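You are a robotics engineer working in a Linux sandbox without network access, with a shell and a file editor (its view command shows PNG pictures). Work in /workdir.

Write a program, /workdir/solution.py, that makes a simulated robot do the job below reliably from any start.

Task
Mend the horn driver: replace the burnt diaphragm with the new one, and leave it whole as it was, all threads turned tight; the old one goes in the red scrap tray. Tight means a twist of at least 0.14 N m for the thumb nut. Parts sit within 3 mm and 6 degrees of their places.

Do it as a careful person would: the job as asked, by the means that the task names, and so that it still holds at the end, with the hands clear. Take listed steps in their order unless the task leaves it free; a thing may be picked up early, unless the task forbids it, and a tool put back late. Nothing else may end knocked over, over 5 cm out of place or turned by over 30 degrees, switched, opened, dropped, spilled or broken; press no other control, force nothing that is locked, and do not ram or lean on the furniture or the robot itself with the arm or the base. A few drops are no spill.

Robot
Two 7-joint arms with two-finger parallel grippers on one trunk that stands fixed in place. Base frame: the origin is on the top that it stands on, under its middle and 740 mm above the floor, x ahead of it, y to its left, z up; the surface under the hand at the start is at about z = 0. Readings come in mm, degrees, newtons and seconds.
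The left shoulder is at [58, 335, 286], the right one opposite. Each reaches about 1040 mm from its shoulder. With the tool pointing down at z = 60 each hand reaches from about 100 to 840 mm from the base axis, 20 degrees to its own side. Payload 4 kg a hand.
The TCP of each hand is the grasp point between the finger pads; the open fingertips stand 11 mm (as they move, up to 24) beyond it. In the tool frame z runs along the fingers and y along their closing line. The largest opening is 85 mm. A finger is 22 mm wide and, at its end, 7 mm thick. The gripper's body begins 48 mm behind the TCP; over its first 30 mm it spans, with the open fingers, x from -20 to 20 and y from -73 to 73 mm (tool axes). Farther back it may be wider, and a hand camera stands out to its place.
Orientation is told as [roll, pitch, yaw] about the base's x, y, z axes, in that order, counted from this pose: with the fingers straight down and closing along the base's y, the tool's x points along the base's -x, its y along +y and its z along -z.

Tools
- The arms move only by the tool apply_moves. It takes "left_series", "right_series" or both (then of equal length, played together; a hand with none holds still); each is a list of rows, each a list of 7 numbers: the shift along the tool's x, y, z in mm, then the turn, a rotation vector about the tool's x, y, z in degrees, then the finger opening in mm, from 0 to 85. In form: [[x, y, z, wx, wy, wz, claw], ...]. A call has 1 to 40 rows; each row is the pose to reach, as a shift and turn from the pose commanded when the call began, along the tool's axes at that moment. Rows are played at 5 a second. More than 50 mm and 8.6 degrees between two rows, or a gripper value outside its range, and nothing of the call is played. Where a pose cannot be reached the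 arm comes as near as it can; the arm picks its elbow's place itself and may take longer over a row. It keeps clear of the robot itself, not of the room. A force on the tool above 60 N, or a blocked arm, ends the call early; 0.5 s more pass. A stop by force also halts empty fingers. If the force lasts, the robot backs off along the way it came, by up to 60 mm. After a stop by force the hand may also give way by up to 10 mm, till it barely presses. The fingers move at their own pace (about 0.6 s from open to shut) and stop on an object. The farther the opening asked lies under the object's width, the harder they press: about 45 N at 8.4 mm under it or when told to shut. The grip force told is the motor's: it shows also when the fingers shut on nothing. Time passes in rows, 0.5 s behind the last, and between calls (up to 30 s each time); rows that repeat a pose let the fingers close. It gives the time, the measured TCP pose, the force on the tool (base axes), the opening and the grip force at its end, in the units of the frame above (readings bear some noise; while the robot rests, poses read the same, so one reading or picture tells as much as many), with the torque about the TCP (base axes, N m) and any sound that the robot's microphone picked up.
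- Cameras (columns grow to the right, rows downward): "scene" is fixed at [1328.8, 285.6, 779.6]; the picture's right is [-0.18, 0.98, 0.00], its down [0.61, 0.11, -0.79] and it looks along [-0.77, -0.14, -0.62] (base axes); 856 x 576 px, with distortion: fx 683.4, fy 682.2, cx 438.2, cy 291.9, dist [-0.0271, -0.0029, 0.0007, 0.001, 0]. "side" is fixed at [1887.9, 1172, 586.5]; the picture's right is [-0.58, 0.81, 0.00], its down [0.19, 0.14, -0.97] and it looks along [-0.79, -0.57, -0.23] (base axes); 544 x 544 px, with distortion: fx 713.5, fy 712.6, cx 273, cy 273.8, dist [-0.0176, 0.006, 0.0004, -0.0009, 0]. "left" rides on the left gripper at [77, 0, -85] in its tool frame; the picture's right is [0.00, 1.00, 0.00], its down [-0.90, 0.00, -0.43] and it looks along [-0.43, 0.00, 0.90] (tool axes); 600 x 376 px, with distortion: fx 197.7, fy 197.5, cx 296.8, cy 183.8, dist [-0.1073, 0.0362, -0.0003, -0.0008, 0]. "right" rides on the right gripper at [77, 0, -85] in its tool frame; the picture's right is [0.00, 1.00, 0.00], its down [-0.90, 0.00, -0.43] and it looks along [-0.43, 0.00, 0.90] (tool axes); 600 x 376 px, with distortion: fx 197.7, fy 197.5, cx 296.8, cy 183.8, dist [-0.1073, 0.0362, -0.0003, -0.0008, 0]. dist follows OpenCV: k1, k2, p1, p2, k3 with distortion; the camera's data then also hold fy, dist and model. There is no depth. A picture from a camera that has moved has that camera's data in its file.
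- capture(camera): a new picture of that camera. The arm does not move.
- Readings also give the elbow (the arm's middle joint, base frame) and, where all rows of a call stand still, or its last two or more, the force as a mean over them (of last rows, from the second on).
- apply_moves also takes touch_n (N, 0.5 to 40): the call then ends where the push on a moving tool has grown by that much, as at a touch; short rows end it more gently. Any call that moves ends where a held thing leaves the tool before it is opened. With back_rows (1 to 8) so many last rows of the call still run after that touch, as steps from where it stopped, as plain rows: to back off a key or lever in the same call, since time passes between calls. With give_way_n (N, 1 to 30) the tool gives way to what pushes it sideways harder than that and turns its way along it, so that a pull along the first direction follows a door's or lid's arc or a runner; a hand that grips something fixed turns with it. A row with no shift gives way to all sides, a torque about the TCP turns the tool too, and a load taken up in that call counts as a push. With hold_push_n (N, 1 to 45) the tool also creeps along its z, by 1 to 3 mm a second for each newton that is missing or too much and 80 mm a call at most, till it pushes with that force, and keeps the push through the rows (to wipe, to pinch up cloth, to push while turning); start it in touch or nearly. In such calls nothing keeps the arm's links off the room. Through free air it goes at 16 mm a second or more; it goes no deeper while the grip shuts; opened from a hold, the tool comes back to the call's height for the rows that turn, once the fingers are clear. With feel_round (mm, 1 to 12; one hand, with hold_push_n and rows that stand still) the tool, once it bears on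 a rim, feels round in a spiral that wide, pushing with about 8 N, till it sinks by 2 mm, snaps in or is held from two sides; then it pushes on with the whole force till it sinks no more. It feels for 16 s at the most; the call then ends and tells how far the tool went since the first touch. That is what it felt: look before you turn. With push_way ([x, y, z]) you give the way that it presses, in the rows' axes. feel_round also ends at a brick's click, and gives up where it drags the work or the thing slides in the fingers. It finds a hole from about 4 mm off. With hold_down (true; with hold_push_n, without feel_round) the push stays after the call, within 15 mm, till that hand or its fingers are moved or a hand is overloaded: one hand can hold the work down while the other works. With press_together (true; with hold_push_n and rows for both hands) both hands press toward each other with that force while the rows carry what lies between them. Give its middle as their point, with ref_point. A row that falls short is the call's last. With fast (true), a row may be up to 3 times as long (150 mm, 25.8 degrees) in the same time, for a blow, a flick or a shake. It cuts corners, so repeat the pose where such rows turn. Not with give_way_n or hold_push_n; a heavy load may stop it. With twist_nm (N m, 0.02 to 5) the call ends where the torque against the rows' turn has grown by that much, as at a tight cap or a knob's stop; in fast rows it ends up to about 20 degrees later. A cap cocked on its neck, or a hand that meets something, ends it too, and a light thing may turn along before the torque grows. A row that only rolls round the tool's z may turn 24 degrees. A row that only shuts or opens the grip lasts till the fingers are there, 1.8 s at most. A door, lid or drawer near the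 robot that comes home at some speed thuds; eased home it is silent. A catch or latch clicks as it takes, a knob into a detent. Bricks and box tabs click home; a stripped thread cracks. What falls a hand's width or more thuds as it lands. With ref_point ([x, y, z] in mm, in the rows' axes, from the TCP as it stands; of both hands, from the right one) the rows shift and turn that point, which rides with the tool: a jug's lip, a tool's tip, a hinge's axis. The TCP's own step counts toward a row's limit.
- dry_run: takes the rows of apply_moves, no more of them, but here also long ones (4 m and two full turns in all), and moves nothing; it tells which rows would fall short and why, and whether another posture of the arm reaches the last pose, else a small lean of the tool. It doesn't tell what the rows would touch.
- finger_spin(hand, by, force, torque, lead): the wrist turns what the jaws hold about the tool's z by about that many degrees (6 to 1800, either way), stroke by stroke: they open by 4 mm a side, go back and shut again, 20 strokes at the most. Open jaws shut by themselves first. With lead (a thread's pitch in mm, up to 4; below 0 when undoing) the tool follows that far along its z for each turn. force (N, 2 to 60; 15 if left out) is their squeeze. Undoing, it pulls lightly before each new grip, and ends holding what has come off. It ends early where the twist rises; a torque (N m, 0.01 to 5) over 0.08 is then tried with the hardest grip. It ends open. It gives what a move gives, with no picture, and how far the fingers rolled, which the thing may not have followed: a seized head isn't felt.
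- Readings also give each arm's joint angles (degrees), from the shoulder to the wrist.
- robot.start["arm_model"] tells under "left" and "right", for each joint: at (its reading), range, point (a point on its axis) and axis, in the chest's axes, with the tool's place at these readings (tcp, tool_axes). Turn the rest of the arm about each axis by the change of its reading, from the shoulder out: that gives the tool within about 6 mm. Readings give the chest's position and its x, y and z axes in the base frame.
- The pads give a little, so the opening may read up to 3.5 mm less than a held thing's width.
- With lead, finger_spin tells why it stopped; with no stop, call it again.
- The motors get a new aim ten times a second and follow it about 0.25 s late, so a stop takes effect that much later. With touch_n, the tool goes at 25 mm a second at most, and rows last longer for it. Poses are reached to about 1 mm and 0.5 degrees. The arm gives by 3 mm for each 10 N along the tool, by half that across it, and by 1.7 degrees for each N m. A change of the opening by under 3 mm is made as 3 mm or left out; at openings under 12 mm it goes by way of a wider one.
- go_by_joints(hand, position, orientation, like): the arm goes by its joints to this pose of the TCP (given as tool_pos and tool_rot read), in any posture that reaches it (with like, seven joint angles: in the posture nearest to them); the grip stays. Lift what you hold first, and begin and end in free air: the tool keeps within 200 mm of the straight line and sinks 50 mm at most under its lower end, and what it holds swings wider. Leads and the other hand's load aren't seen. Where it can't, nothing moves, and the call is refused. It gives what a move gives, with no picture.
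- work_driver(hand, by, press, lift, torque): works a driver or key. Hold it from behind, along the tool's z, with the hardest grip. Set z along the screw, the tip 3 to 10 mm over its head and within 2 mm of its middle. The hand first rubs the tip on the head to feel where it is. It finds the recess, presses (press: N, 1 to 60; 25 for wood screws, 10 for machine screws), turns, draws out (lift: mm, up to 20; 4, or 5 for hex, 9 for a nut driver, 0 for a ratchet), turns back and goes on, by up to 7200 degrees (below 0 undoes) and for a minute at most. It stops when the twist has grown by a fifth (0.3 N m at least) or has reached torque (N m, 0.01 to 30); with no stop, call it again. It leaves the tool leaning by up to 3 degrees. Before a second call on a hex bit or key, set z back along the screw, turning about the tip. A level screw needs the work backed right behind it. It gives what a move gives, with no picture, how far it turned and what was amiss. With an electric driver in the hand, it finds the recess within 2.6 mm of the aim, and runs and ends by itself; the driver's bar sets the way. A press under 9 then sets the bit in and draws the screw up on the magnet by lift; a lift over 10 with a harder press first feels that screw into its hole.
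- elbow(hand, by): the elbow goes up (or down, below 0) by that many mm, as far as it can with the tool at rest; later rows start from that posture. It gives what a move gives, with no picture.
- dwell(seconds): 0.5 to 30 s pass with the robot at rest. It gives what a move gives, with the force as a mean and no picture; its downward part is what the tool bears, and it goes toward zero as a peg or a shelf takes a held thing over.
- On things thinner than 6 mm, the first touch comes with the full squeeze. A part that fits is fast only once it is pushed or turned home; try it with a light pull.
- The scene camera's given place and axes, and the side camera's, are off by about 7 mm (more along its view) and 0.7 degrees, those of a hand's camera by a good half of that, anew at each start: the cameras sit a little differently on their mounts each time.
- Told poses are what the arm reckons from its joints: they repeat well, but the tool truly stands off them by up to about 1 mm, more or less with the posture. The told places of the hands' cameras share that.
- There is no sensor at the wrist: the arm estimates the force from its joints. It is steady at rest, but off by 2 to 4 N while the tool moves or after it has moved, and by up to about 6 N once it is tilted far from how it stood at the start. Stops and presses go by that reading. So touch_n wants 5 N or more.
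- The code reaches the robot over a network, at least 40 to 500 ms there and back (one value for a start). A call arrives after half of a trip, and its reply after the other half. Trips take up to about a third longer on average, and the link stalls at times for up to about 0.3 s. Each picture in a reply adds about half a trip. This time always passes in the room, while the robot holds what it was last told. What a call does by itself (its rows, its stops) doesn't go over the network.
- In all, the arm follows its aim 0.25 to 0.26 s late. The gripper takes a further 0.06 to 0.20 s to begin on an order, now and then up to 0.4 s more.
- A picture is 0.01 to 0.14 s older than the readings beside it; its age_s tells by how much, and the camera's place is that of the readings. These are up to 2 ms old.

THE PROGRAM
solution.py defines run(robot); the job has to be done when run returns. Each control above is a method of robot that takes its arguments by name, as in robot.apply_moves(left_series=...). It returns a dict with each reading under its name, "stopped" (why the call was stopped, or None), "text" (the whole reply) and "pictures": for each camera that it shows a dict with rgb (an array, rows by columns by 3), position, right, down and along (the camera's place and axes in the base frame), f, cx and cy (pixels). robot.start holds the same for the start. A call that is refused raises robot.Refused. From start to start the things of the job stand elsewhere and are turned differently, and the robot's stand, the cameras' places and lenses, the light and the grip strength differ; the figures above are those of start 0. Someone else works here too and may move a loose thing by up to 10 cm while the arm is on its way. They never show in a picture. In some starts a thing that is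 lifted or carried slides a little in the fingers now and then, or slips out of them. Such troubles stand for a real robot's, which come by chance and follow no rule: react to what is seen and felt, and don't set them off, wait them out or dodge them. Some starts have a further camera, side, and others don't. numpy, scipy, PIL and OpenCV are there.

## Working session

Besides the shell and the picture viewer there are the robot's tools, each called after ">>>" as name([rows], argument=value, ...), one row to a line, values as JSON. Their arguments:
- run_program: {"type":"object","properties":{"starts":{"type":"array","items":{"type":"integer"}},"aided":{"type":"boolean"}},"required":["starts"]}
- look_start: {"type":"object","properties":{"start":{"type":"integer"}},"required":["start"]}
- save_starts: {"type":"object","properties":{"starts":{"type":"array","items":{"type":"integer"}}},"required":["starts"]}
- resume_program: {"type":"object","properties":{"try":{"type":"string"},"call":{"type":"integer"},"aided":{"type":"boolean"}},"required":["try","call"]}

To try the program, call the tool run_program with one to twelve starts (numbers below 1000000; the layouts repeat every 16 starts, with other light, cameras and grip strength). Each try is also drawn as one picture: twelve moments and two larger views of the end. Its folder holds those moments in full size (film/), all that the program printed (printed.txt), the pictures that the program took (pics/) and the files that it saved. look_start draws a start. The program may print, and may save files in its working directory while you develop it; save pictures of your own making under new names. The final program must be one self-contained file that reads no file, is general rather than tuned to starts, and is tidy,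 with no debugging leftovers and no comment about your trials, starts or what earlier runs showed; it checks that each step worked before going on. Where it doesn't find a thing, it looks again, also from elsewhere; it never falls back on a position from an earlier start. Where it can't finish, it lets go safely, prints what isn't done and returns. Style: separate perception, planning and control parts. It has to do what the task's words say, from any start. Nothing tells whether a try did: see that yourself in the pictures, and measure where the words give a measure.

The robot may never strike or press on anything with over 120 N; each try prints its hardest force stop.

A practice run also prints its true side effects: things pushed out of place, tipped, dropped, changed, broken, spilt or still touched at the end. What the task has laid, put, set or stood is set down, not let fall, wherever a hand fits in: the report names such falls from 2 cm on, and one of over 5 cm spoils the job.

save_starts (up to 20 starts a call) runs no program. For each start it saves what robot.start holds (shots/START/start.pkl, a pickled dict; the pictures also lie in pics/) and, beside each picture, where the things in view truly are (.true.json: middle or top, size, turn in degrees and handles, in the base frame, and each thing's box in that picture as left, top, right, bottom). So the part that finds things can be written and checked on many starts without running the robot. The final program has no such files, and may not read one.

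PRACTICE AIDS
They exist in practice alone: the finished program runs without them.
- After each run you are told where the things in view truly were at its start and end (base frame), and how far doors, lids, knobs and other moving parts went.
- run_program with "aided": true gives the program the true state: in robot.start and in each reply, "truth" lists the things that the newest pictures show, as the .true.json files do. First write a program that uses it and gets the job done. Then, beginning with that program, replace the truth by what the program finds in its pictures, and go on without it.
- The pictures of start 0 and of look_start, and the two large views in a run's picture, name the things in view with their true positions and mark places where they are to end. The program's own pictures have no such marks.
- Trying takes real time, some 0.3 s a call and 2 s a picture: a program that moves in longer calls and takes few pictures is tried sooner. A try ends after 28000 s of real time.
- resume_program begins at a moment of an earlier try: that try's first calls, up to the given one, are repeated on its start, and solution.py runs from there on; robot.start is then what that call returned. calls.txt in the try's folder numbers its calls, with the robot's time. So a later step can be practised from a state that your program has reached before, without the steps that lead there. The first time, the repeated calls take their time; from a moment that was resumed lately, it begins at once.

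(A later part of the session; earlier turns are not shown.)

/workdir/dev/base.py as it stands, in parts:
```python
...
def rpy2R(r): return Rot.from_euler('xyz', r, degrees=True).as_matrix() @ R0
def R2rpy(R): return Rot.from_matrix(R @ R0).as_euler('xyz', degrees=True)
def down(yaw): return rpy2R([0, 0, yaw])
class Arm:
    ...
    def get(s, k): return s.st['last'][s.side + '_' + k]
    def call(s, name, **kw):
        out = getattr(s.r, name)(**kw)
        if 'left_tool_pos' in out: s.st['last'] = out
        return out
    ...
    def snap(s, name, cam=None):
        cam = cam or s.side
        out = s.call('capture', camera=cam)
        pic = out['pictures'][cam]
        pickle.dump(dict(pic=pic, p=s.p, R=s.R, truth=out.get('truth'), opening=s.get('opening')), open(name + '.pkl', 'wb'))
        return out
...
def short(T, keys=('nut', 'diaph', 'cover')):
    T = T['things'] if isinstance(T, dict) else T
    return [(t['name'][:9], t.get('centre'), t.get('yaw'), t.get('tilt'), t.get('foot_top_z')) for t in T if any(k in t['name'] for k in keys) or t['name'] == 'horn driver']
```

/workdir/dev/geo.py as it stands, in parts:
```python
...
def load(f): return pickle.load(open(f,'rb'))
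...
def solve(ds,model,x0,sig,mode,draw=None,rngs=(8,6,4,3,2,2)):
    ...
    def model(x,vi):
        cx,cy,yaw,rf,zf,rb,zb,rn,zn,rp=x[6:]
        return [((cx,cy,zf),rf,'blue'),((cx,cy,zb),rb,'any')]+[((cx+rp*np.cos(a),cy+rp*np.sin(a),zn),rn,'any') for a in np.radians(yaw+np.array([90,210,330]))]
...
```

View /tmp/a.png

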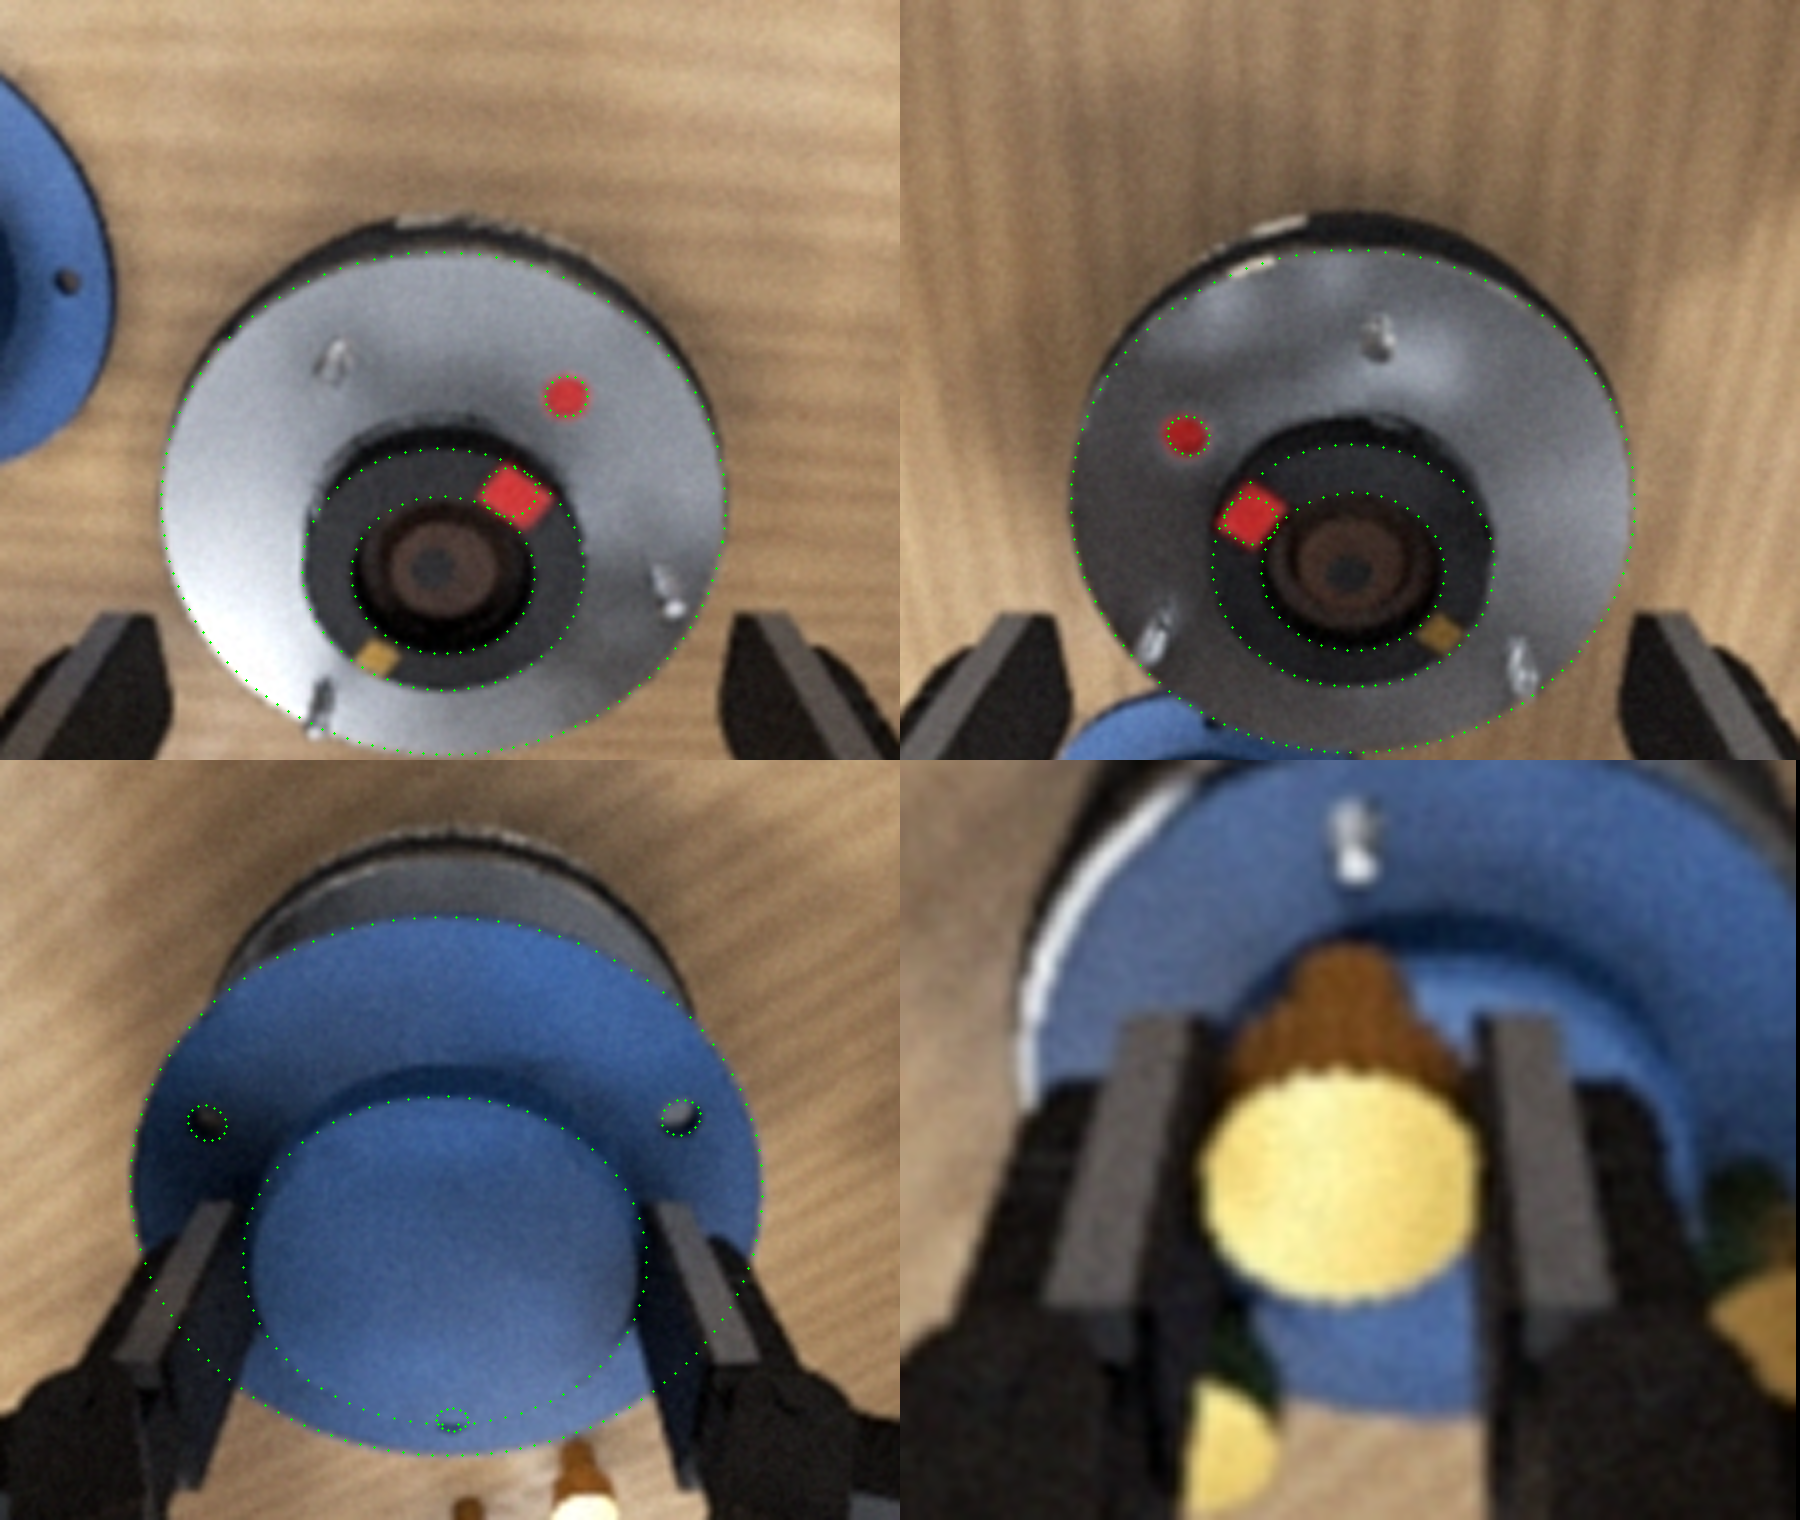

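```bash
cd /workdir; grep -n -E " (520.8|521.[0-9]|522.6) s" runs/005_start0/calls.txt; tail -2 runs/005_start0/calls.txt
cat > dev/arm2.py <<'EOF'
class Arm2(Arm):
    def sync(s): s.cp, s.cR, s.cy = s.p, s.R, s.yaw
    def go(s, p, yaw=None, claw=None, step=40, astep=8, hold=0, quiet=False, **kw):
        if claw is not None: s.claw = claw
        y0 = s.cy; yaw = y0 if yaw is None else yaw
        p0, R, rp = s.cp, s.cR, R2rpy(s.cR)[:2]
        p = np.array(p, float)
        n = int(min(40 - hold, max(1, np.ceil(np.linalg.norm(p - p0) / step), np.ceil(abs(yaw - y0) / astep))))
        rows = []
        for k in range(1, n + 1):
            u = k / n
            Rk = rpy2R([*(rp * (1 - u)), y0 + u * (yaw - y0)])
            rows.append([float(v) for v in (*(R.T @ (p - p0) * u), *Rot.from_matrix(R.T @ Rk).as_rotvec(degrees=True), s.claw)])
        out = s.call('apply_moves', **{s.side + '_series': rows + [rows[-1]] * hold}, **kw)
        s.cp, s.cR, s.cy = p, down(yaw), yaw
        if out['stopped']:
            d = (p - p0) / np.linalg.norm(p - p0); s.cp = p0 + d * ((s.p - p0) @ d)
        if not quiet: s.brief('go', out, p)
        return out
    def brief(s, tag, out, p=None):
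        print(tag, out['t'], np.round(s.p, 1), 'err', np.round(s.p - s.cp, 1), s.get('tool_rot'), 'F', s.get('force'), 'Tz', s.get('wrist_torque')[2], s.get('opening'), s.get('grasp_force'), (out['stopped'] or '')[:150])
    def dwell(s, t=0.5): s.brief('dwell', s.call('dwell', seconds=t))
    def look(s, name):
        o = s.snap(name); d = dict(pic=o['pictures'][s.side], p=s.p, R=s.R); s.truth = o['truth']; return d
EOF
(cat dev/base.py dev/arm2.py; sed '/^if __name__/,$d' dev/geo.py; cat <<'EOF'
C=[-3.66,3.65,-1.22,-0.18,0.03,0.24]
def pol(cx,cy,r,a,z): return (cx+r*np.cos(np.radians(a)),cy+r*np.sin(np.radians(a)),z)
def fit(d, model, x0, sig): return solve([d], lambda x, vi: model(*x[6:]), C + list(x0), [1e-3]*6 + list(sig), 'tool', rngs=(5,4,3,2,2))[6:]
def run(robot):
    st = {'last': robot.start}
    if 'left_tool_pos' not in robot.start: st['last'] = robot.dwell(seconds=0.5)
    L = Arm2(robot, 'left', st); L.sync(); L.claw = 40
    g = 143.5 - 360 + 90; D = np.array([361.5, 374.5]); CP = (470, 450); RP = (340, 495)
    L.go([*CP, 120], g); L.go([*CP, 36], g); L.go([*CP, 22], step=1.5, touch_n=5); zc = L.p[2]
    L.go(L.cp, claw=75, hold=1); L.go([*CP, 100], claw=85)
    back = -45 * down(g)[:2, 0]
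    L.go([*(D + back), 100], g); L.dwell(); L.dwell(); L.dwell()
    plate = lambda x, y, a: [((x, y, 52), 54.5, 'any'), (pol(x, y, 37, a - 90, 52.2), 3.8, 'red')]
    x, y, a = fit(L.look('plate'), plate, [*D, 143.3], [3, 3, 3]); D = np.array([x, y]); g = a - 270
    L.go([*D, 100], g, claw=62); L.go([*D, 76.5], step=10, hold=2); L.go(L.cp, claw=35, hold=1)
    L.go([*D, 100], step=8, hold=2); L.look('ring_held'); print(short(L.truth, ('burnt',)))
    L.go([*RP, 100]); L.go([*RP, 32]); L.go([*RP, 18], step=1.5, touch_n=5); zr = L.p[2]
    L.go(L.cp, claw=65, hold=1); L.go([*RP, 100], claw=85, hold=2); L.look('ring_parked')
    L.go([*(D + back), 100], hold=3); L.look('seat0'); L.go([*D, 85], hold=3); L.look('seat1')
    L.go([*RP, 100], claw=62); L.go([*RP, zr + .3], hold=3); L.go(L.cp, claw=35, hold=1); L.go([*RP, 100]); L.go([*D, 100], hold=2); L.look('ring_held2')
    ex = down(g)[:2, 0]
    for off in (3, 1.8, 0.9, 0):
        print('ring off', off)
        L.go([*(D + off * ex), 84], hold=3); L.go([*(D + off * ex), 70], step=1, touch_n=5)
        if off: L.go([*(D + off * ex), 84], quiet=True)
    L.go(L.cp, claw=62, hold=1); L.go([*D, 100], claw=75); L.look('ring_back'); print(short(L.truth, ('burnt',)))
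    L.go([*CP, 100]); L.go([*CP, zc + .3], hold=3); L.go(L.cp, claw=40, hold=1); L.go([*CP, 120]); L.go([*D, 105], hold=4)
    cov = lambda x, y, z, a: [((x, y, z), 52, 'blue')] + [(pol(x, y, 42, a + b, z), 3, 'any') for b in (210, 330)]
    x, y, z, ac = fit(L.look('cover_held'), cov, [*D, 82, a], [3, 3, 3, 3]); print(short(L.truth, ('cover',)))
    T = D + L.p[:2] - [x, y]; gy = L.yaw + a - ac
    for off in (2.2, 1.5, 0.9, 0):
        print('cover off', off)
        L.go([*(T + off * ex), 99], gy, hold=3); L.go([*(T + off * ex), 74], step=1.5, touch_n=5)
        if off: L.go([*(T + off * ex), 99], quiet=True)
    L.go(L.cp, claw=72, hold=1); L.go([*D, 120], claw=85); L.go([*(D + back), 115], hold=3)
    x, y = fit(L.look('cover_back'), lambda x, y: [((x, y, 57), 52, 'blue')], D, [3, 3]); D = np.array([x, y]); print(short(L.truth))
    N = np.array([350.8, 220.0]); S = np.array(pol(*D, 42, a + 90, 0)[:2])
    L.go([*(N - [45, 0]), 115], -180); L.go([*(N - [45, 0]), 70], hold=3)
    N = fit(L.look('nut_parked'), lambda x, y: [((x, y, 28.3), 10.7, 'any')], N, [3, 3])
    L.go([*N, 70], claw=34); L.go([*N, 41], hold=3); L.go(L.cp, claw=12, hold=1); L.go([*N, 130]); L.go([*S, 130], -90, hold=3); L.look('nut_held')
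    ex = down(-90)[:2, 0]
    for off in (2.5, 1.7, 1.0, 0):
        print('nut off', off)
        L.go([*(S + off * ex), 111], hold=3); L.go([*(S + off * ex), 98], step=1, touch_n=5)
        if off: L.go([*(S + off * ex), 111], quiet=True)
    L.look('nut_on'); print(short(L.truth, ('nut',)))
    for k in range(11):
        rows = [[0, 0, 0.2, 0, 0, 0, 14]] + [[0, 0, 0.2, 0, 0, 22.5 * j, 14] for j in range(1, 9)] + [[0, 0, 0.2, 0, 0, 180, 31]] + [[0, 0, 0.2, 0, 0, 22.5 * j, 31] for j in range(7, -1, -1)] + [[0, 0, 0.4, 0, 0, 0, 31]]
        o = L.call('apply_moves', left_series=rows); L.cp = L.cp - [0, 0, .4]; L.brief('stroke', o)
        if k in (0, 2, 10): L.look(f'nut_run{k}'); print(short(L.truth, ('nut',))[:2])
    for tq, by in ((0.2, 720), (0.2, 90), (0.3, 90), (0.45, 90), (0.7, 60)):
        o = L.call('finger_spin', hand='left', by=by, force=20, lead=0.8, torque=tq); L.brief(f'spin {tq}', o)
        print([l for l in o['text'].split('\n') if not l.startswith(('left', 'right', 'chest'))])
        L.look(f'tight{tq}'); print(short(L.truth, ('nut',))[:2])
EOF
) > solution.py; python3 -m py_compile solution.py
```

```text
134:134 520.8 s apply_moves
135:135 521.0 s capture
136:136 522.6 s apply_moves
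146 537.9 s apply_moves
147 538.1 s capture
```

>>> resume_program(try="005_start0", call=134, aided=true)

```text
start 0: the program ran to its end; ended at 729 s after 111 calls; force stops 0; side effects: none; picture: runs/006_start0/film.png
truly, at the start (base frame, mm): horn driver middle [362.0, 375.0, 34.0], turned 144.0 degrees; new diaphragm middle [733.0, -318.0, 27.0], turned -1.0 degrees; driver back cover middle [362.0, 375.0, 62.0], turned 144.0 degrees; thumb nut middle [337.0, 341.0, 71.0], turned 144.0 degrees; thumb nut middle [404.0, 370.0, 71.0], turned 144.0 degrees; thumb nut middle [345.0, 413.0, 71.0], turned 144.0 degrees; red scrap tray top [766.0, -183.0, 15.0], turned -2.0 degrees; horn driver leaflet middle [606.0, 76.0, 133.0], turned 4.0 degrees; teal tour t-shirt middle [734.0, 349.0, 41.0], its own corners (two of the hem, then the upper outer ends) [[690.0, 213.0, 2.0], [716.0, 349.0, 1.0], [811.0, 263.0, 3.0], [655.0, 279.0, 1.0]], the middle of its top edge [743.0, 488.0, 9.0], 13% lying open
truly, at the end (base frame, mm): horn driver middle [361.0, 374.0, 34.0], turned 143.0 degrees; new diaphragm middle [733.0, -318.0, 27.0], turned -1.0 degrees; driver back cover middle [499.0, 419.0, 10.0], turned 147.0 degrees; thumb nut middle [251.0, 219.0, 14.0], turned 135.0 degrees; thumb nut middle [301.0, 219.0, 14.0], turned -136.0 degrees; thumb nut middle [316.0, 357.0, 63.0], turned 16.0 degrees; burnt diaphragm middle [362.0, 375.0, 59.0], turned 143.0 degrees; red scrap tray top [766.0, -183.0, 15.0], turned -2.0 degrees; horn driver leaflet middle [606.0, 76.0, 133.0], turned 4.0 degrees; teal tour t-shirt middle [734.0, 349.0, 41.0], its own corners (two of the hem, then the upper outer ends) [[690.0, 213.0, 2.0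], [716.0, 349.0, 1.0], [811.0, 263.0, 3.0], [655.0, 279.0, 1.0]], the middle of its top edge [743.0, 488.0, 9.0], 13% lying open
 0.1 
stroke 691.1 [337.5 342.6 105.6] err [-0.2  0.2  0.2] [0.3, -0.3, -89.9] F [1.1, -2.0, 0.7] Tz -0.1 31.3 0.1 
stroke 697.0 [338.2 342.5 105.6] err [0.5 0.1 0.6] [0.5, -0.1, -90.0] F [0.8, -1.7, 0.7] Tz -0.08 31.3 0.1 
stroke 703.3 [337.8 342.8 104.4] err [ 0.1  0.4 -0.2] [0.5, -0.1, -89.8] F [0.1, -1.3, 1.2] Tz 0.2 31.3 0.1 
stroke 709.2 [337.8 342.9 104.3] err [0.1 0.5 0.1] [0.6, -0.2, -90.1] F [0.4, -0.8, 1.9] Tz 0.16 31.3 0.1 
stroke 715.4 [337.6 342.5 103.4] err [-0.1  0.1 -0.4] [0.4, -0.1, -90.0] F [0.9, -1.2, 0.1] Tz 0.02 31.3 0.2 
[('horn driv', [361.0, 374.0, 34.0], 143.0, 0, [0.0, 67.0]), ('thumb nut', [251.0, 219.0, 14.0], 135.0, 0, [0.0, 28.0])]
spin 0.2 718.3 [337.6 342.4 103.3] err [-0.1  0.  -0.5] [0.4, -0.1, -89.9] F [1.1, -1.2, 0.2] Tz 0.0 0.0 33.8 the jaws are shut, and hold nothing
['t: 718.3', 'fingers rolled: 0.0', 'strokes: 0', 'stopped: the jaws are shut, and hold nothing']
[('horn driv', [361.0, 374.0, 34.0], 143.0, 0, [0.0, 67.0]), ('thumb nut', [251.0, 219.0, 14.0], 135.0, 0, [0.0, 28.0])]
spin 0.2 721.0 [337.6 342.4 103.3] err [-0.1  0.  -0.5] [0.4, -0.1, -89.9] F [1.0, -1.1, 0.3] Tz 0.0 0.0 33.5 the jaws are shut, and hold nothing
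['t: 721.0', 'fingers rolled: 0.0', 'strokes: 0', 'stopped: the jaws are shut, and hold nothing']
[('horn driv', [361.0, 374.0, 34.0], 143.0, 0, [0.0, 67.0]), ('thumb nut', [251.0, 219.0, 14.0], 135.0, 0, [0.0, 28.0])]
spin 0.3 723.5 [337.6 342.4 103.3] err [-0.1  0.  -0.5] [0.4, -0.1, -89.9] F [0.9, -1.1, 0.0] Tz 0.01 0.0 33.2 the jaws are shut, and hold nothing
['t: 723.5', 'fingers rolled: 0.0', 'strokes: 0', 'stopped: the jaws are shut, and hold nothing']
[('horn driv', [361.0, 374.0, 34.0], 143.0, 0, [0.0, 67.0]), ('thumb nut', [251.0, 219.0, 14.0], 135.0, 0, [0.0, 28.0])]
spin 0.45 726.0 [337.6 342.4 103.3] err [-0.1  0.  -0.5] [0.4, -0.1, -89.9] F [0.8, -1.0, 0.1] Tz -0.01 0.0 33.1 the jaws are shut, and hold nothing
['t: 726.0', 'fingers rolled: 0.0', 'strokes: 0', 'stopped: the jaws are shut, and hold nothing']
[('horn driv', [361.0, 374.0, 34.0], 143.0, 0, [0.0, 67.0]), ('thumb nut', [251.0, 219.0, 14.0], 135.0, 0, [0.0, 28.0])]
spin 0.7 728.5 [337.6 342.4 103.3] err [-0.1  0.  -0.5] [0.4, -0.1, -89.9] F [1.1, -1.0, 0.2] Tz 0.0 0.0 33.3 the jaws are shut, and hold nothing
['t: 728.5', 'fingers rolled: 0.0', 'strokes: 0', 'stopped: the jaws are shut, and hold nothing']
[('horn driv', [361.0, 374.0, 34.0], 143.0, 0, [0.0, 67.0]), ('thumb nut', [251.0, 219.0, 14.0], 135.0, 0, [0.0, 28.0])]
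```

```bash
cd /workdir/runs; cd $(ls -d */ | tail -1); pwd; cut -c1-300 printed.txt | sed -E 's/stopped in row ([0-9]+) .left hand.: the force on the tool changed.*/TOUCH/; s/\[-3.66.*0.24 /[/; s/\[ -3.66.*  0.24 /[/'
```

```text
/workdir/runs/006_start0
go 522.3 [469.8 450.5 120.4] err [-0.2  0.5  0.4] [0.0, 0.1, -126.2] F [0.7, 0.2, 0.7] Tz -0.01 60.8 44.3 
go 523.7 [470.4 450.6  36.7] err [0.4 0.6 0.7] [0.1, 0.2, -126.3] F [-0.9, 0.0, 0.7] Tz 0.06 60.8 44.7 
go 526.2 [470.3 450.5  28.4] err [0.3 0.5 0. ] [0.0, 0.2, -126.2] F [0.8, -1.0, 1.2] Tz 0.14 60.8 45.2 TOUCH
go 527.7 [470.3 450.6  28.3] err [ 0.3  0.6 -0.1] [0.0, 0.2, -126.2] F [0.9, -0.5, 0.5] Tz 0.11 75.2 0.0 
go 528.9 [470.1 449.9 100.5] err [ 0.1 -0.1  0.5] [0.1, 0.3, -126.2] F [1.5, 0.7, 0.0] Tz -0.02 85.3 0.0 
go 530.6 [334.3 338.9  99.6] err [-0.4  0.6 -0.4] [0.1, 0.5, -126.2] F [0.5, 0.8, 2.0] Tz -0.11 85.3 0.1 
dwell 531.8 [334.8 339.3  99.3] err [ 0.1  1.  -0.7] [0.1, 0.1, -126.2] F [0.1, 0.2, 1.4] Tz -0.08 85.3 0.1 
dwell 533.1 [334.8 339.3  99.3] err [ 0.1  1.  -0.7] [0.1, 0.2, -126.2] F [0.3, 0.1, 1.3] Tz -0.08 85.3 0.1 
dwell 534.3 [334.8 339.3  99.3] err [ 0.1  1.  -0.7] [0.1, 0.2, -126.2] F [0.2, 0.2, 1.1] Tz -0.09 85.3 0.0 
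tool med 0.339 [361.25 374.19 143.32]
go 535.8 [361.2 375.4  99.2] err [-0.1  1.2 -0.8] [0.3, 0.0, -126.6] F [0.8, -1.1, 0.4] Tz -0.12 61.9 0.0 
go 537.5 [361.3 374.4  76. ] err [ 0.   0.2 -0.5] [0.4, 0.3, -126.7] F [1.0, -1.2, 2.1] Tz 0.09 61.9 0.1 
go 539.2 [361.6 374.6  77.1] err [0.3 0.4 0.6] [0.2, 0.3, -126.8] F [0.2, -0.9, 6.3] Tz 0.03 50.0 44.6 
go 541.0 [361.4 374.   99.1] err [ 0.1 -0.2 -0.9] [0.4, 0.3, -126.7] F [0.3, 1.7, -0.3] Tz 0.03 50.0 44.5 
[('horn driv', [361.0, 374.0, 34.0], 143.0, 0, [0.0, 67.0]), ('burnt dia', [361.0, 374.0, 80.0], 143.0, 0, [74.0, 87.0])]
go 542.9 [339.6 496.1  99.5] err [-0.4  1.1 -0.5] [0.5, 0.2, -126.7] F [1.0, -0.2, 0.7] Tz -0.04 50.0 44.4 
go 544.0 [340.4 494.6  31. ] err [ 0.4 -0.4 -1. ] [0.4, 0.3, -126.8] F [1.0, 0.7, 1.3] Tz -0.02 50.0 44.3 
go 546.1 [340.3 495.3  25.3] err [0.3 0.3 0. ] [0.4, 0.3, -126.7] F [2.0, 0.8, 2.2] Tz 0.01 50.0 44.9 TOUCH
go 547.4 [340.3 495.2  25.3] err [0.3 0.2 0. ] [0.4, 0.3, -126.7] F [1.8, 0.7, 1.7] Tz 0.02 65.5 0.1 
go 548.9 [339.9 494.4  99.9] err [-0.1 -0.6 -0.1] [0.4, 0.3, -126.7] F [0.8, -0.6, 1.8] Tz -0.08 85.3 0.0 
go 551.3 [334.1 338.4  99.8] err [-0.4  0.4 -0.2] [0.4, 0.3, -126.7] F [0.0, 1.7, 2.8] Tz 0.04 85.3 0.0 
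go 553.4 [361.  374.7  85. ] err [-0.3  0.5  0. ] [0.4, 0.3, -126.8] F [1.7, -1.3, 2.7] Tz -0.08 85.3 0.0 
go 555.2 [340.  495.4  99.9] err [ 0.   0.4 -0.1] [0.6, 0.1, -126.7] F [2.2, 0.6, 0.7] Tz -0.12 62.3 0.1 
go 556.9 [339.7 495.1  25.7] err [-0.3  0.1  0.1] [0.3, 0.1, -126.7] F [1.9, 0.5, 0.7] Tz 0.03 62.3 0.0 
go 558.4 [339.7 495.1  25.7] err [-0.3  0.1  0.1] [0.3, 0.2, -126.7] F [1.9, 0.3, 0.8] Tz 0.01 50.0 44.9 
go 559.6 [339.9 494.9 100.4] err [-0.1 -0.1  0.4] [0.3, 0.2, -126.7] F [0.5, 0.1, -0.3] Tz 0.0 50.0 45.2 
go 561.5 [361.5 374.4 100.1] err [0.2 0.2 0.1] [0.3, 0.2, -126.7] F [0.6, -0.8, 1.1] Tz 0.04 50.0 45.2 
ring off 3
go 563.4 [363.3 376.7  84.1] err [0.3 0.1 0.1] [0.3, 0.2, -126.7] F [1.6, -0.5, 0.9] Tz 0.28 50.0 44.8 
go 565.3 [363.4 377.   81.7] err [0.4 0.4 0. ] [0.3, 0.2, -126.7] F [1.7, -0.8, 2.0] Tz 0.25 50.0 44.9 TOUCH
ring off 1.8
go 567.7 [362.8 375.8  83.5] err [ 0.5  0.2 -0.5] [0.3, 0.2, -126.7] F [1.7, -0.9, 1.3] Tz 0.08 50.0 44.7 
go 569.5 [362.7 376.   81.4] err [0.4 0.4 0. ] [0.3, 0.2, -126.7] F [0.9, 0.0, 2.5] Tz 0.14 50.0 44.9 TOUCH
ring off 0.9
go 572.0 [362.4 375.7  83.7] err [ 0.6  0.8 -0.3] [0.3, 0.2, -126.7] F [1.5, 0.6, 1.7] Tz 0.01 50.0 44.6 
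go 573.6 [362.3 375.4  81.6] err [0.5 0.5 0. ] [0.3, 0.1, -126.7] F [2.1, -0.2, 2.2] Tz 0.08 50.0 44.9 TOUCH
ring off 0
go 576.1 [361.2 374.4  83.7] err [-0.1  0.2 -0.3] [0.3, 0.2, -126.7] F [1.8, 1.1, 2.0] Tz 0.01 50.0 44.9 
go 578.8 [361.8 374.2  77.5] err [0.5 0.  0. ] [0.3, 0.1, -126.7] F [2.4, 0.8, 3.4] Tz 0.09 50.0 45.2 TOUCH
go 580.1 [361.8 374.2  77.4] err [ 0.5  0.  -0.1] [0.3, 0.1, -126.7] F [2.3, 1.3, 2.9] Tz 0.09 61.6 0.0 
go 581.5 [361.1 374.1 100.1] err [-0.2 -0.1  0.1] [0.3, 0.1, -126.7] F [0.0, -1.3, 1.0] Tz -0.09 75.6 0.0 
[('horn driv', [361.0, 374.0, 34.0], 143.0, 0, [0.0, 67.0]), ('burnt dia', [362.0, 375.0, 59.0], 143.0, 0, [52.0, 65.0])]
go 583.4 [469.7 450.9 100.5] err [-0.3  0.9  0.5] [0.2, -0.2, -126.7] F [-0.4, 0.1, 1.2] Tz 0.08 75.6 0.1 
go 585.1 [471.6 449.9  31.8] err [ 1.6 -0.1  3.1] [0.8, 0.2, -126.8] F [1.4, -1.6, 6.7] Tz 0.03 76.3 2.5 
go 586.6 [476.1 448.1  38.5] err [ 6.1 -1.9  9.8] [1.6, 0.5, -126.9] F [6.1, -4.1, 19.1] Tz -0.04 42.5 5.1 
go 588.0 [469.6 450.8 120.7] err [-0.4  0.8  0.7] [0.2, 0.2, -126.7] F [1.3, -0.9, 1.2] Tz -0.05 40.3 0.0 
go 590.3 [360.7 374.8 105.1] err [-0.6  0.6  0.1] [0.1, 0.2, -126.8] F [1.1, 0.0, 0.8] Tz -0.18 40.3 0.0 
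tool med 0.1 [360.25 374.58  81.42 143.1 ]
[('horn driv', [361.0, 374.0, 34.0], 143.0, 0, [0.0, 67.0]), ('driver ba', [499.0, 419.0, 10.0], 147.0, 0, [0.0, 19.0])]
cover off 2.2
go 592.4 [363.3 376.5  99.1] err [0.3 0.3 0.1] [0.1, 0.2, -126.8] F [0.0, -0.4, 0.0] Tz 0.04 40.3 0.0 
go 595.1 [363.2 376.3  87.5] err [0.2 0.1 0. ] [0.1, 0.2, -126.8] F [0.9, 0.2, 2.4] Tz 0.03 40.3 0.0 TOUCH
cover off 1.5
go 597.5 [362.6 376.2  98.3] err [ 0.   0.6 -0.7] [0.1, 0.2, -126.8] F [1.6, 0.6, 2.2] Tz -0.07 40.3 0.0 
go 600.4 [363.  375.7  87.4] err [0.4 0.1 0. ] [0.1, 0.2, -126.8] F [1.2, 0.3, 2.7] Tz 0.03 40.3 0.0 TOUCH
cover off 0.9
go 602.8 [362.5 375.5  98.9] err [ 0.3  0.4 -0.1] [0.1, 0.2, -126.8] F [0.7, 0.1, 0.8] Tz -0.16 40.3 0.0 
go 605.6 [362.1 375.3  87.4] err [-0.1  0.2  0. ] [0.1, 0.2, -126.8] F [0.3, -0.7, 2.5] Tz -0.05 40.3 0.0 TOUCH
cover off 0
go 608.0 [362.  375.1  98.9] err [ 0.3  0.7 -0.1] [0.1, 0.2, -126.8] F [2.7, -1.6, 0.7] Tz -0.11 40.3 0.0 
go 610.6 [361.9 374.1  87.4] err [ 0.2 -0.3  0. ] [0.1, 0.2, -126.8] F [1.6, -0.5, 3.4] Tz 0.12 40.3 0.0 TOUCH
go 612.1 [361.9 374.2  87.4] err [ 0.2 -0.2  0. ] [0.1, 0.2, -126.8] F [1.6, -0.3, 3.0] Tz 0.11 72.4 0.1 
go 613.5 [361.  374.6 120.2] err [-0.3  0.4  0.2] [0.1, 0.2, -126.2] F [1.1, -0.8, 1.1] Tz 0.04 85.3 0.1 
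go 615.2 [334.2 338.7 114.8] err [-0.3  0.7 -0.2] [0.1, 0.2, -126.2] F [0.9, -1.6, 1.1] Tz -0.05 85.3 0.1 
tool med 0.594 [362.79 376.04]
[('horn driv', [361.0, 374.0, 34.0], 143.0, 0, [0.0, 67.0]), ('new diaph', [733.0, -318.0, 27.0], -1.0, 0, [20.0, 33.0]), ('driver ba', [499.0, 419.0, 10.0], 147.0, 0, [0.0, 19.0]), ('thumb nut', [251.0, 219.0, 14.0], 135.0, 0, [0.0, 28.0]), ('thumb nut', [301.0, 219.0, 14.0], -136.0, 0, [0.0, 28.0]
go 617.9 [306.  220.1 114.6] err [ 0.2  0.1 -0.4] [-0.3, 0.4, 179.8] F [-0.2, -0.3, 0.4] Tz -0.09 85.3 0.1 
go 619.6 [305.8 220.   69.8] err [ 0.   0.  -0.2] [-0.1, 0.4, -180.0] F [1.7, -0.5, 1.9] Tz 0.04 85.3 0.1 
tool med 0.083 [351.15 219.97]
go 621.1 [352.1 220.9  69.3] err [ 0.9  0.9 -0.7] [-0.1, 0.2, -180.0] F [-0.8, -1.9, 1.6] Tz -0.04 33.8 0.1 
go 622.6 [351.5 220.   41.1] err [0.3 0.  0.1] [-0.1, 0.4, 180.0] F [-0.3, 0.6, 1.3] Tz 0.1 33.8 0.0 
go 624.6 [351.6 220.1  41.1] err [0.4 0.1 0.1] [-0.1, 0.4, 180.0] F [-0.5, 0.5, 1.9] Tz 0.06 21.2 43.8 
go 625.9 [351.5 220.4 130.6] err [0.3 0.4 0.6] [-0.1, 0.5, 180.0] F [1.9, 0.3, 1.5] Tz -0.08 21.2 44.2 
go 629.6 [337.5 342.5 129.8] err [-0.2  0.1 -0.2] [0.4, 0.0, -89.9] F [0.5, -2.6, 0.6] Tz 0.08 21.2 44.3 
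nut off 2.5
go 631.5 [337.2 344.8 110.7] err [-0.5 -0.1 -0.3] [0.4, 0.0, -90.0] F [0.1, -0.8, 1.7] Tz 0.07 21.2 44.2 
go 633.4 [338.2 344.6 108.1] err [ 0.5 -0.3  0. ] [0.4, 0.0, -90.0] F [-0.5, -1.9, 2.6] Tz 0.09 21.2 44.2 TOUCH
nut off 1.7
go 635.9 [338.  344.8 111.2] err [0.3 0.7 0.2] [0.4, 0.0, -90.0] F [-0.6, -2.3, 0.4] Tz 0.01 21.2 44.4 
go 637.6 [337.6 344.4 108.1] err [-0.1  0.3  0. ] [0.4, 0.0, -90.0] F [1.6, -1.8, 2.3] Tz 0.09 21.2 44.0 TOUCH
nut off 1.0
go 640.0 [337.8 343.3 111.2] err [ 0.1 -0.1  0.2] [0.4, 0.0, -90.0] F [2.3, -0.5, 0.4] Tz -0.08 21.2 44.5 
go 642.0 [337.7 343.3 108.2] err [ 0.  -0.1  0. ] [0.4, 0.0, -90.0] F [2.2, -0.8, 1.6] Tz 0.03 21.2 44.4 TOUCH
nut off 0
go 644.5 [337.8 342.5 111.5] err [0.1 0.1 0.5] [0.4, 0.0, -90.0] F [1.8, -0.5, 0.9] Tz -0.03 21.2 44.6 
go 646.4 [338.  342.4 108.2] err [0.3 0.  0. ] [0.4, 0.0, -90.0] F [1.2, -1.7, 2.0] Tz 0.1 21.2 44.7 TOUCH
[('horn driv', [361.0, 374.0, 34.0], 143.0, 0, [0.0, 67.0]), ('thumb nut', [251.0, 219.0, 14.0], 135.0, 0, [0.0, 28.0]), ('thumb nut', [301.0, 219.0, 14.0], -136.0, 0, [0.0, 28.0]), ('thumb nut', [338.0, 341.0, 81.0], -45.0, 1, [67.0, 95.0])]
stroke 653.3 [338.1 342.4 108. ] err [0.4 0.  0.2] [0.5, -0.2, -89.6] F [1.8, -1.1, 1.7] Tz -0.02 31.3 0.1 
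[('horn driv', [361.0, 374.0, 34.0], 143.0, 0, [0.0, 67.0]), ('thumb nut', [251.0, 219.0, 14.0], 135.0, 0, [0.0, 28.0])]
stroke 659.9 [338.  342.5 107.3] err [ 0.3  0.1 -0.1] [0.3, 0.0, -89.6] F [0.8, -1.8, 0.8] Tz -0.07 31.3 0.1 
stroke 666.2 [337.6 342.6 106.9] err [-0.1  0.2 -0.1] [0.6, -0.2, -89.8] F [-0.4, -0.2, 1.6] Tz 0.02 31.3 0.0 
[('horn driv', [361.0, 374.0, 34.0], 143.0, 0, [0.0, 67.0]), ('thumb nut', [251.0, 219.0, 14.0], 135.0, 0, [0.0, 28.0])]
stroke 672.7 [337.7 342.8 106.8] err [0.  0.4 0.2] [0.3, -0.1, -89.6] F [1.5, -0.5, 0.4] Tz 0.03 31.3 0.0 
stroke 679.0 [337.3 342.8 106.4] err [-0.4  0.4  0.2] [0.5, -0.2, -89.7] F [1.7, -1.0, 1.3] Tz -0.1 31.3 0.0 
stroke 685.2 [338.2 342.9 105.6] err [ 0.5  0.5 -0.2] [0.1, -0.2, -90.0] F [-0.1, -0.8, 3.6] Tz -0.09 31.3 0.1 
stroke 691.1 [337.5 342.6 105.6] err [-0.2  0.2  0.2] [0.3, -0.3, -89.9] F [1.1, -2.0, 0.7] Tz -0.1 31.3 0.1 
stroke 697.0 [338.2 342.5 105.6] err [0.5 0.1 0.6] [0.5, -0.1, -90.0] F [0.8, -1.7, 0.7] Tz -0.08 31.3 0.1 
stroke 703.3 [337.8 342.8 104.4] err [ 0.1  0.4 -0.2] [0.5, -0.1, -89.8] F [0.1, -1.3, 1.2] Tz 0.2 31.3 0.1 
stroke 709.2 [337.8 342.9 104.3] err [0.1 0.5 0.1] [0.6, -0.2, -90.1] F [0.4, -0.8, 1.9] Tz 0.16 31.3 0.1 
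stroke 715.4 [337.6 342.5 103.4] err [-0.1  0.1 -0.4] [0.4, -0.1, -90.0] F [0.9, -1.2, 0.1] Tz 0.02 31.3 0.2 
[('horn driv', [361.0, 374.0, 34.0], 143.0, 0, [0.0, 67.0]), ('thumb nut', [251.0, 219.0, 14.0], 135.0, 0, [0.0, 28.0])]
spin 0.2 718.3 [337.6 342.4 103.3] err [-0.1  0.  -0.5] [0.4, -0.1, -89.9] F [1.1, -1.2, 0.2] Tz 0.0 0.0 33.8 the jaws are shut, and hold nothing
['t: 718.3', 'fingers rolled: 0.0', 'strokes: 0', 'stopped: the jaws are shut, and hold nothing']
[('horn driv', [361.0, 374.0, 34.0], 143.0, 0, [0.0, 67.0]), ('thumb nut', [251.0, 219.0, 14.0], 135.0, 0, [0.0, 28.0])]
spin 0.2 721.0 [337.6 342.4 103.3] err [-0.1  0.  -0.5] [0.4, -0.1, -89.9] F [1.0, -1.1, 0.3] Tz 0.0 0.0 33.5 the jaws are shut, and hold nothing
['t: 721.0', 'fingers rolled: 0.0', 'strokes: 0', 'stopped: the jaws are shut, and hold nothing']
[('horn driv', [361.0, 374.0, 34.0], 143.0, 0, [0.0, 67.0]), ('thumb nut', [251.0, 219.0, 14.0], 135.0, 0, [0.0, 28.0])]
spin 0.3 723.5 [337.6 342.4 103.3] err [-0.1  0.  -0.5] [0.4, -0.1, -89.9] F [0.9, -1.1, 0.0] Tz 0.01 0.0 33.2 the jaws are shut, and hold nothing
['t: 723.5', 'fingers rolled: 0.0', 'strokes: 0', 'stopped: the jaws are shut, and hold nothing']
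[('horn driv', [361.0, 374.0, 34.0], 143.0, 0, [0.0, 67.0]), ('thumb nut', [251.0, 219.0, 14.0], 135.0, 0, [0.0, 28.0])]
spin 0.45 726.0 [337.6 342.4 103.3] err [-0.1  0.  -0.5] [0.4, -0.1, -89.9] F [0.8, -1.0, 0.1] Tz -0.01 0.0 33.1 the jaws are shut, and hold nothing
['t: 726.0', 'fingers rolled: 0.0', 'strokes: 0', 'stopped: the jaws are shut, and hold nothing']
[('horn driv', [361.0, 374.0, 34.0], 143.0, 0, [0.0, 67.0]), ('thumb nut', [251.0, 219.0, 14.0], 135.0, 0, [0.0, 28.0])]
spin 0.7 728.5 [337.6 342.4 103.3] err [-0.1  0.  -0.5] [0.4, -0.1, -89.9] F [1.1, -1.0, 0.2] Tz 0.0 0.0 33.3 the jaws are shut, and hold nothing
['t: 728.5', 'fingers rolled: 0.0', 'strokes: 0', 'stopped: the jaws are shut, and hold nothing']
[('horn driv', [361.0, 374.0, 34.0], 143.0, 0, [0.0, 67.0]), ('thumb nut', [251.0, 219.0, 14.0], 135.0, 0, [0.0, 28.0])]
```

```bash
cd /workdir/runs/006_start0; python3 -c "
import cv2,numpy as np,pickle
for n in ('plate','ring_held','ring_parked','seat0','seat1','ring_held2','ring_back','cover_held','nut_on','nut_run0','nut_run10'):
    d=pickle.load(open(n+'.pkl','rb')); print(n,[(t['centre'],t['yaw'],t['tilt']) for t in d['truth'] if 'cover' in t['name'] or ('nut' in t['name'] and t['centre'][2]>40)])
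def L(n,b=(40,340,150,450)): return cv2.resize(pickle.load(open(n+'.pkl','rb'))['pic']['rgb'][b[0]:b[1],b[2]:b[3],::-1],(600,600),interpolation=cv2.INTER_CUBIC)
cv2.imwrite('/tmp/a.png',np.vstack([np.hstack([L('seat0',(40,220,200,380)),L('seat1',(80,280,190,390)),L('ring_held',(80,280,190,390))]),np.hstack([L('ring_parked'),L('nut_parked'),L('nut_run10')])]))
"
```

```text
plate [([470.0, 450.0, 10.0], 144.0, 0)]
ring_held [([510.0, 409.0, 10.0], 147.0, 0)]
ring_parked [([510.0, 409.0, 10.0], 147.0, 0)]
seat0 [([510.0, 409.0, 10.0], 147.0, 0)]
seat1 [([510.0, 409.0, 10.0], 147.0, 0)]
ring_held2 [([510.0, 409.0, 10.0], 147.0, 0)]
ring_back [([510.0, 409.0, 10.0], 147.0, 0)]
cover_held [([499.0, 419.0, 10.0], 147.0, 0)]
nut_on [([499.0, 419.0, 10.0], 147.0, 0), ([338.0, 341.0, 81.0], -45.0, 1)]
nut_run0 [([499.0, 419.0, 10.0], 147.0, 0), ([316.0, 357.0, 63.0], 16.0, 90)]
nut_run10 [([499.0, 419.0, 10.0], 147.0, 0), ([316.0, 357.0, 63.0], 16.0, 90)]
```

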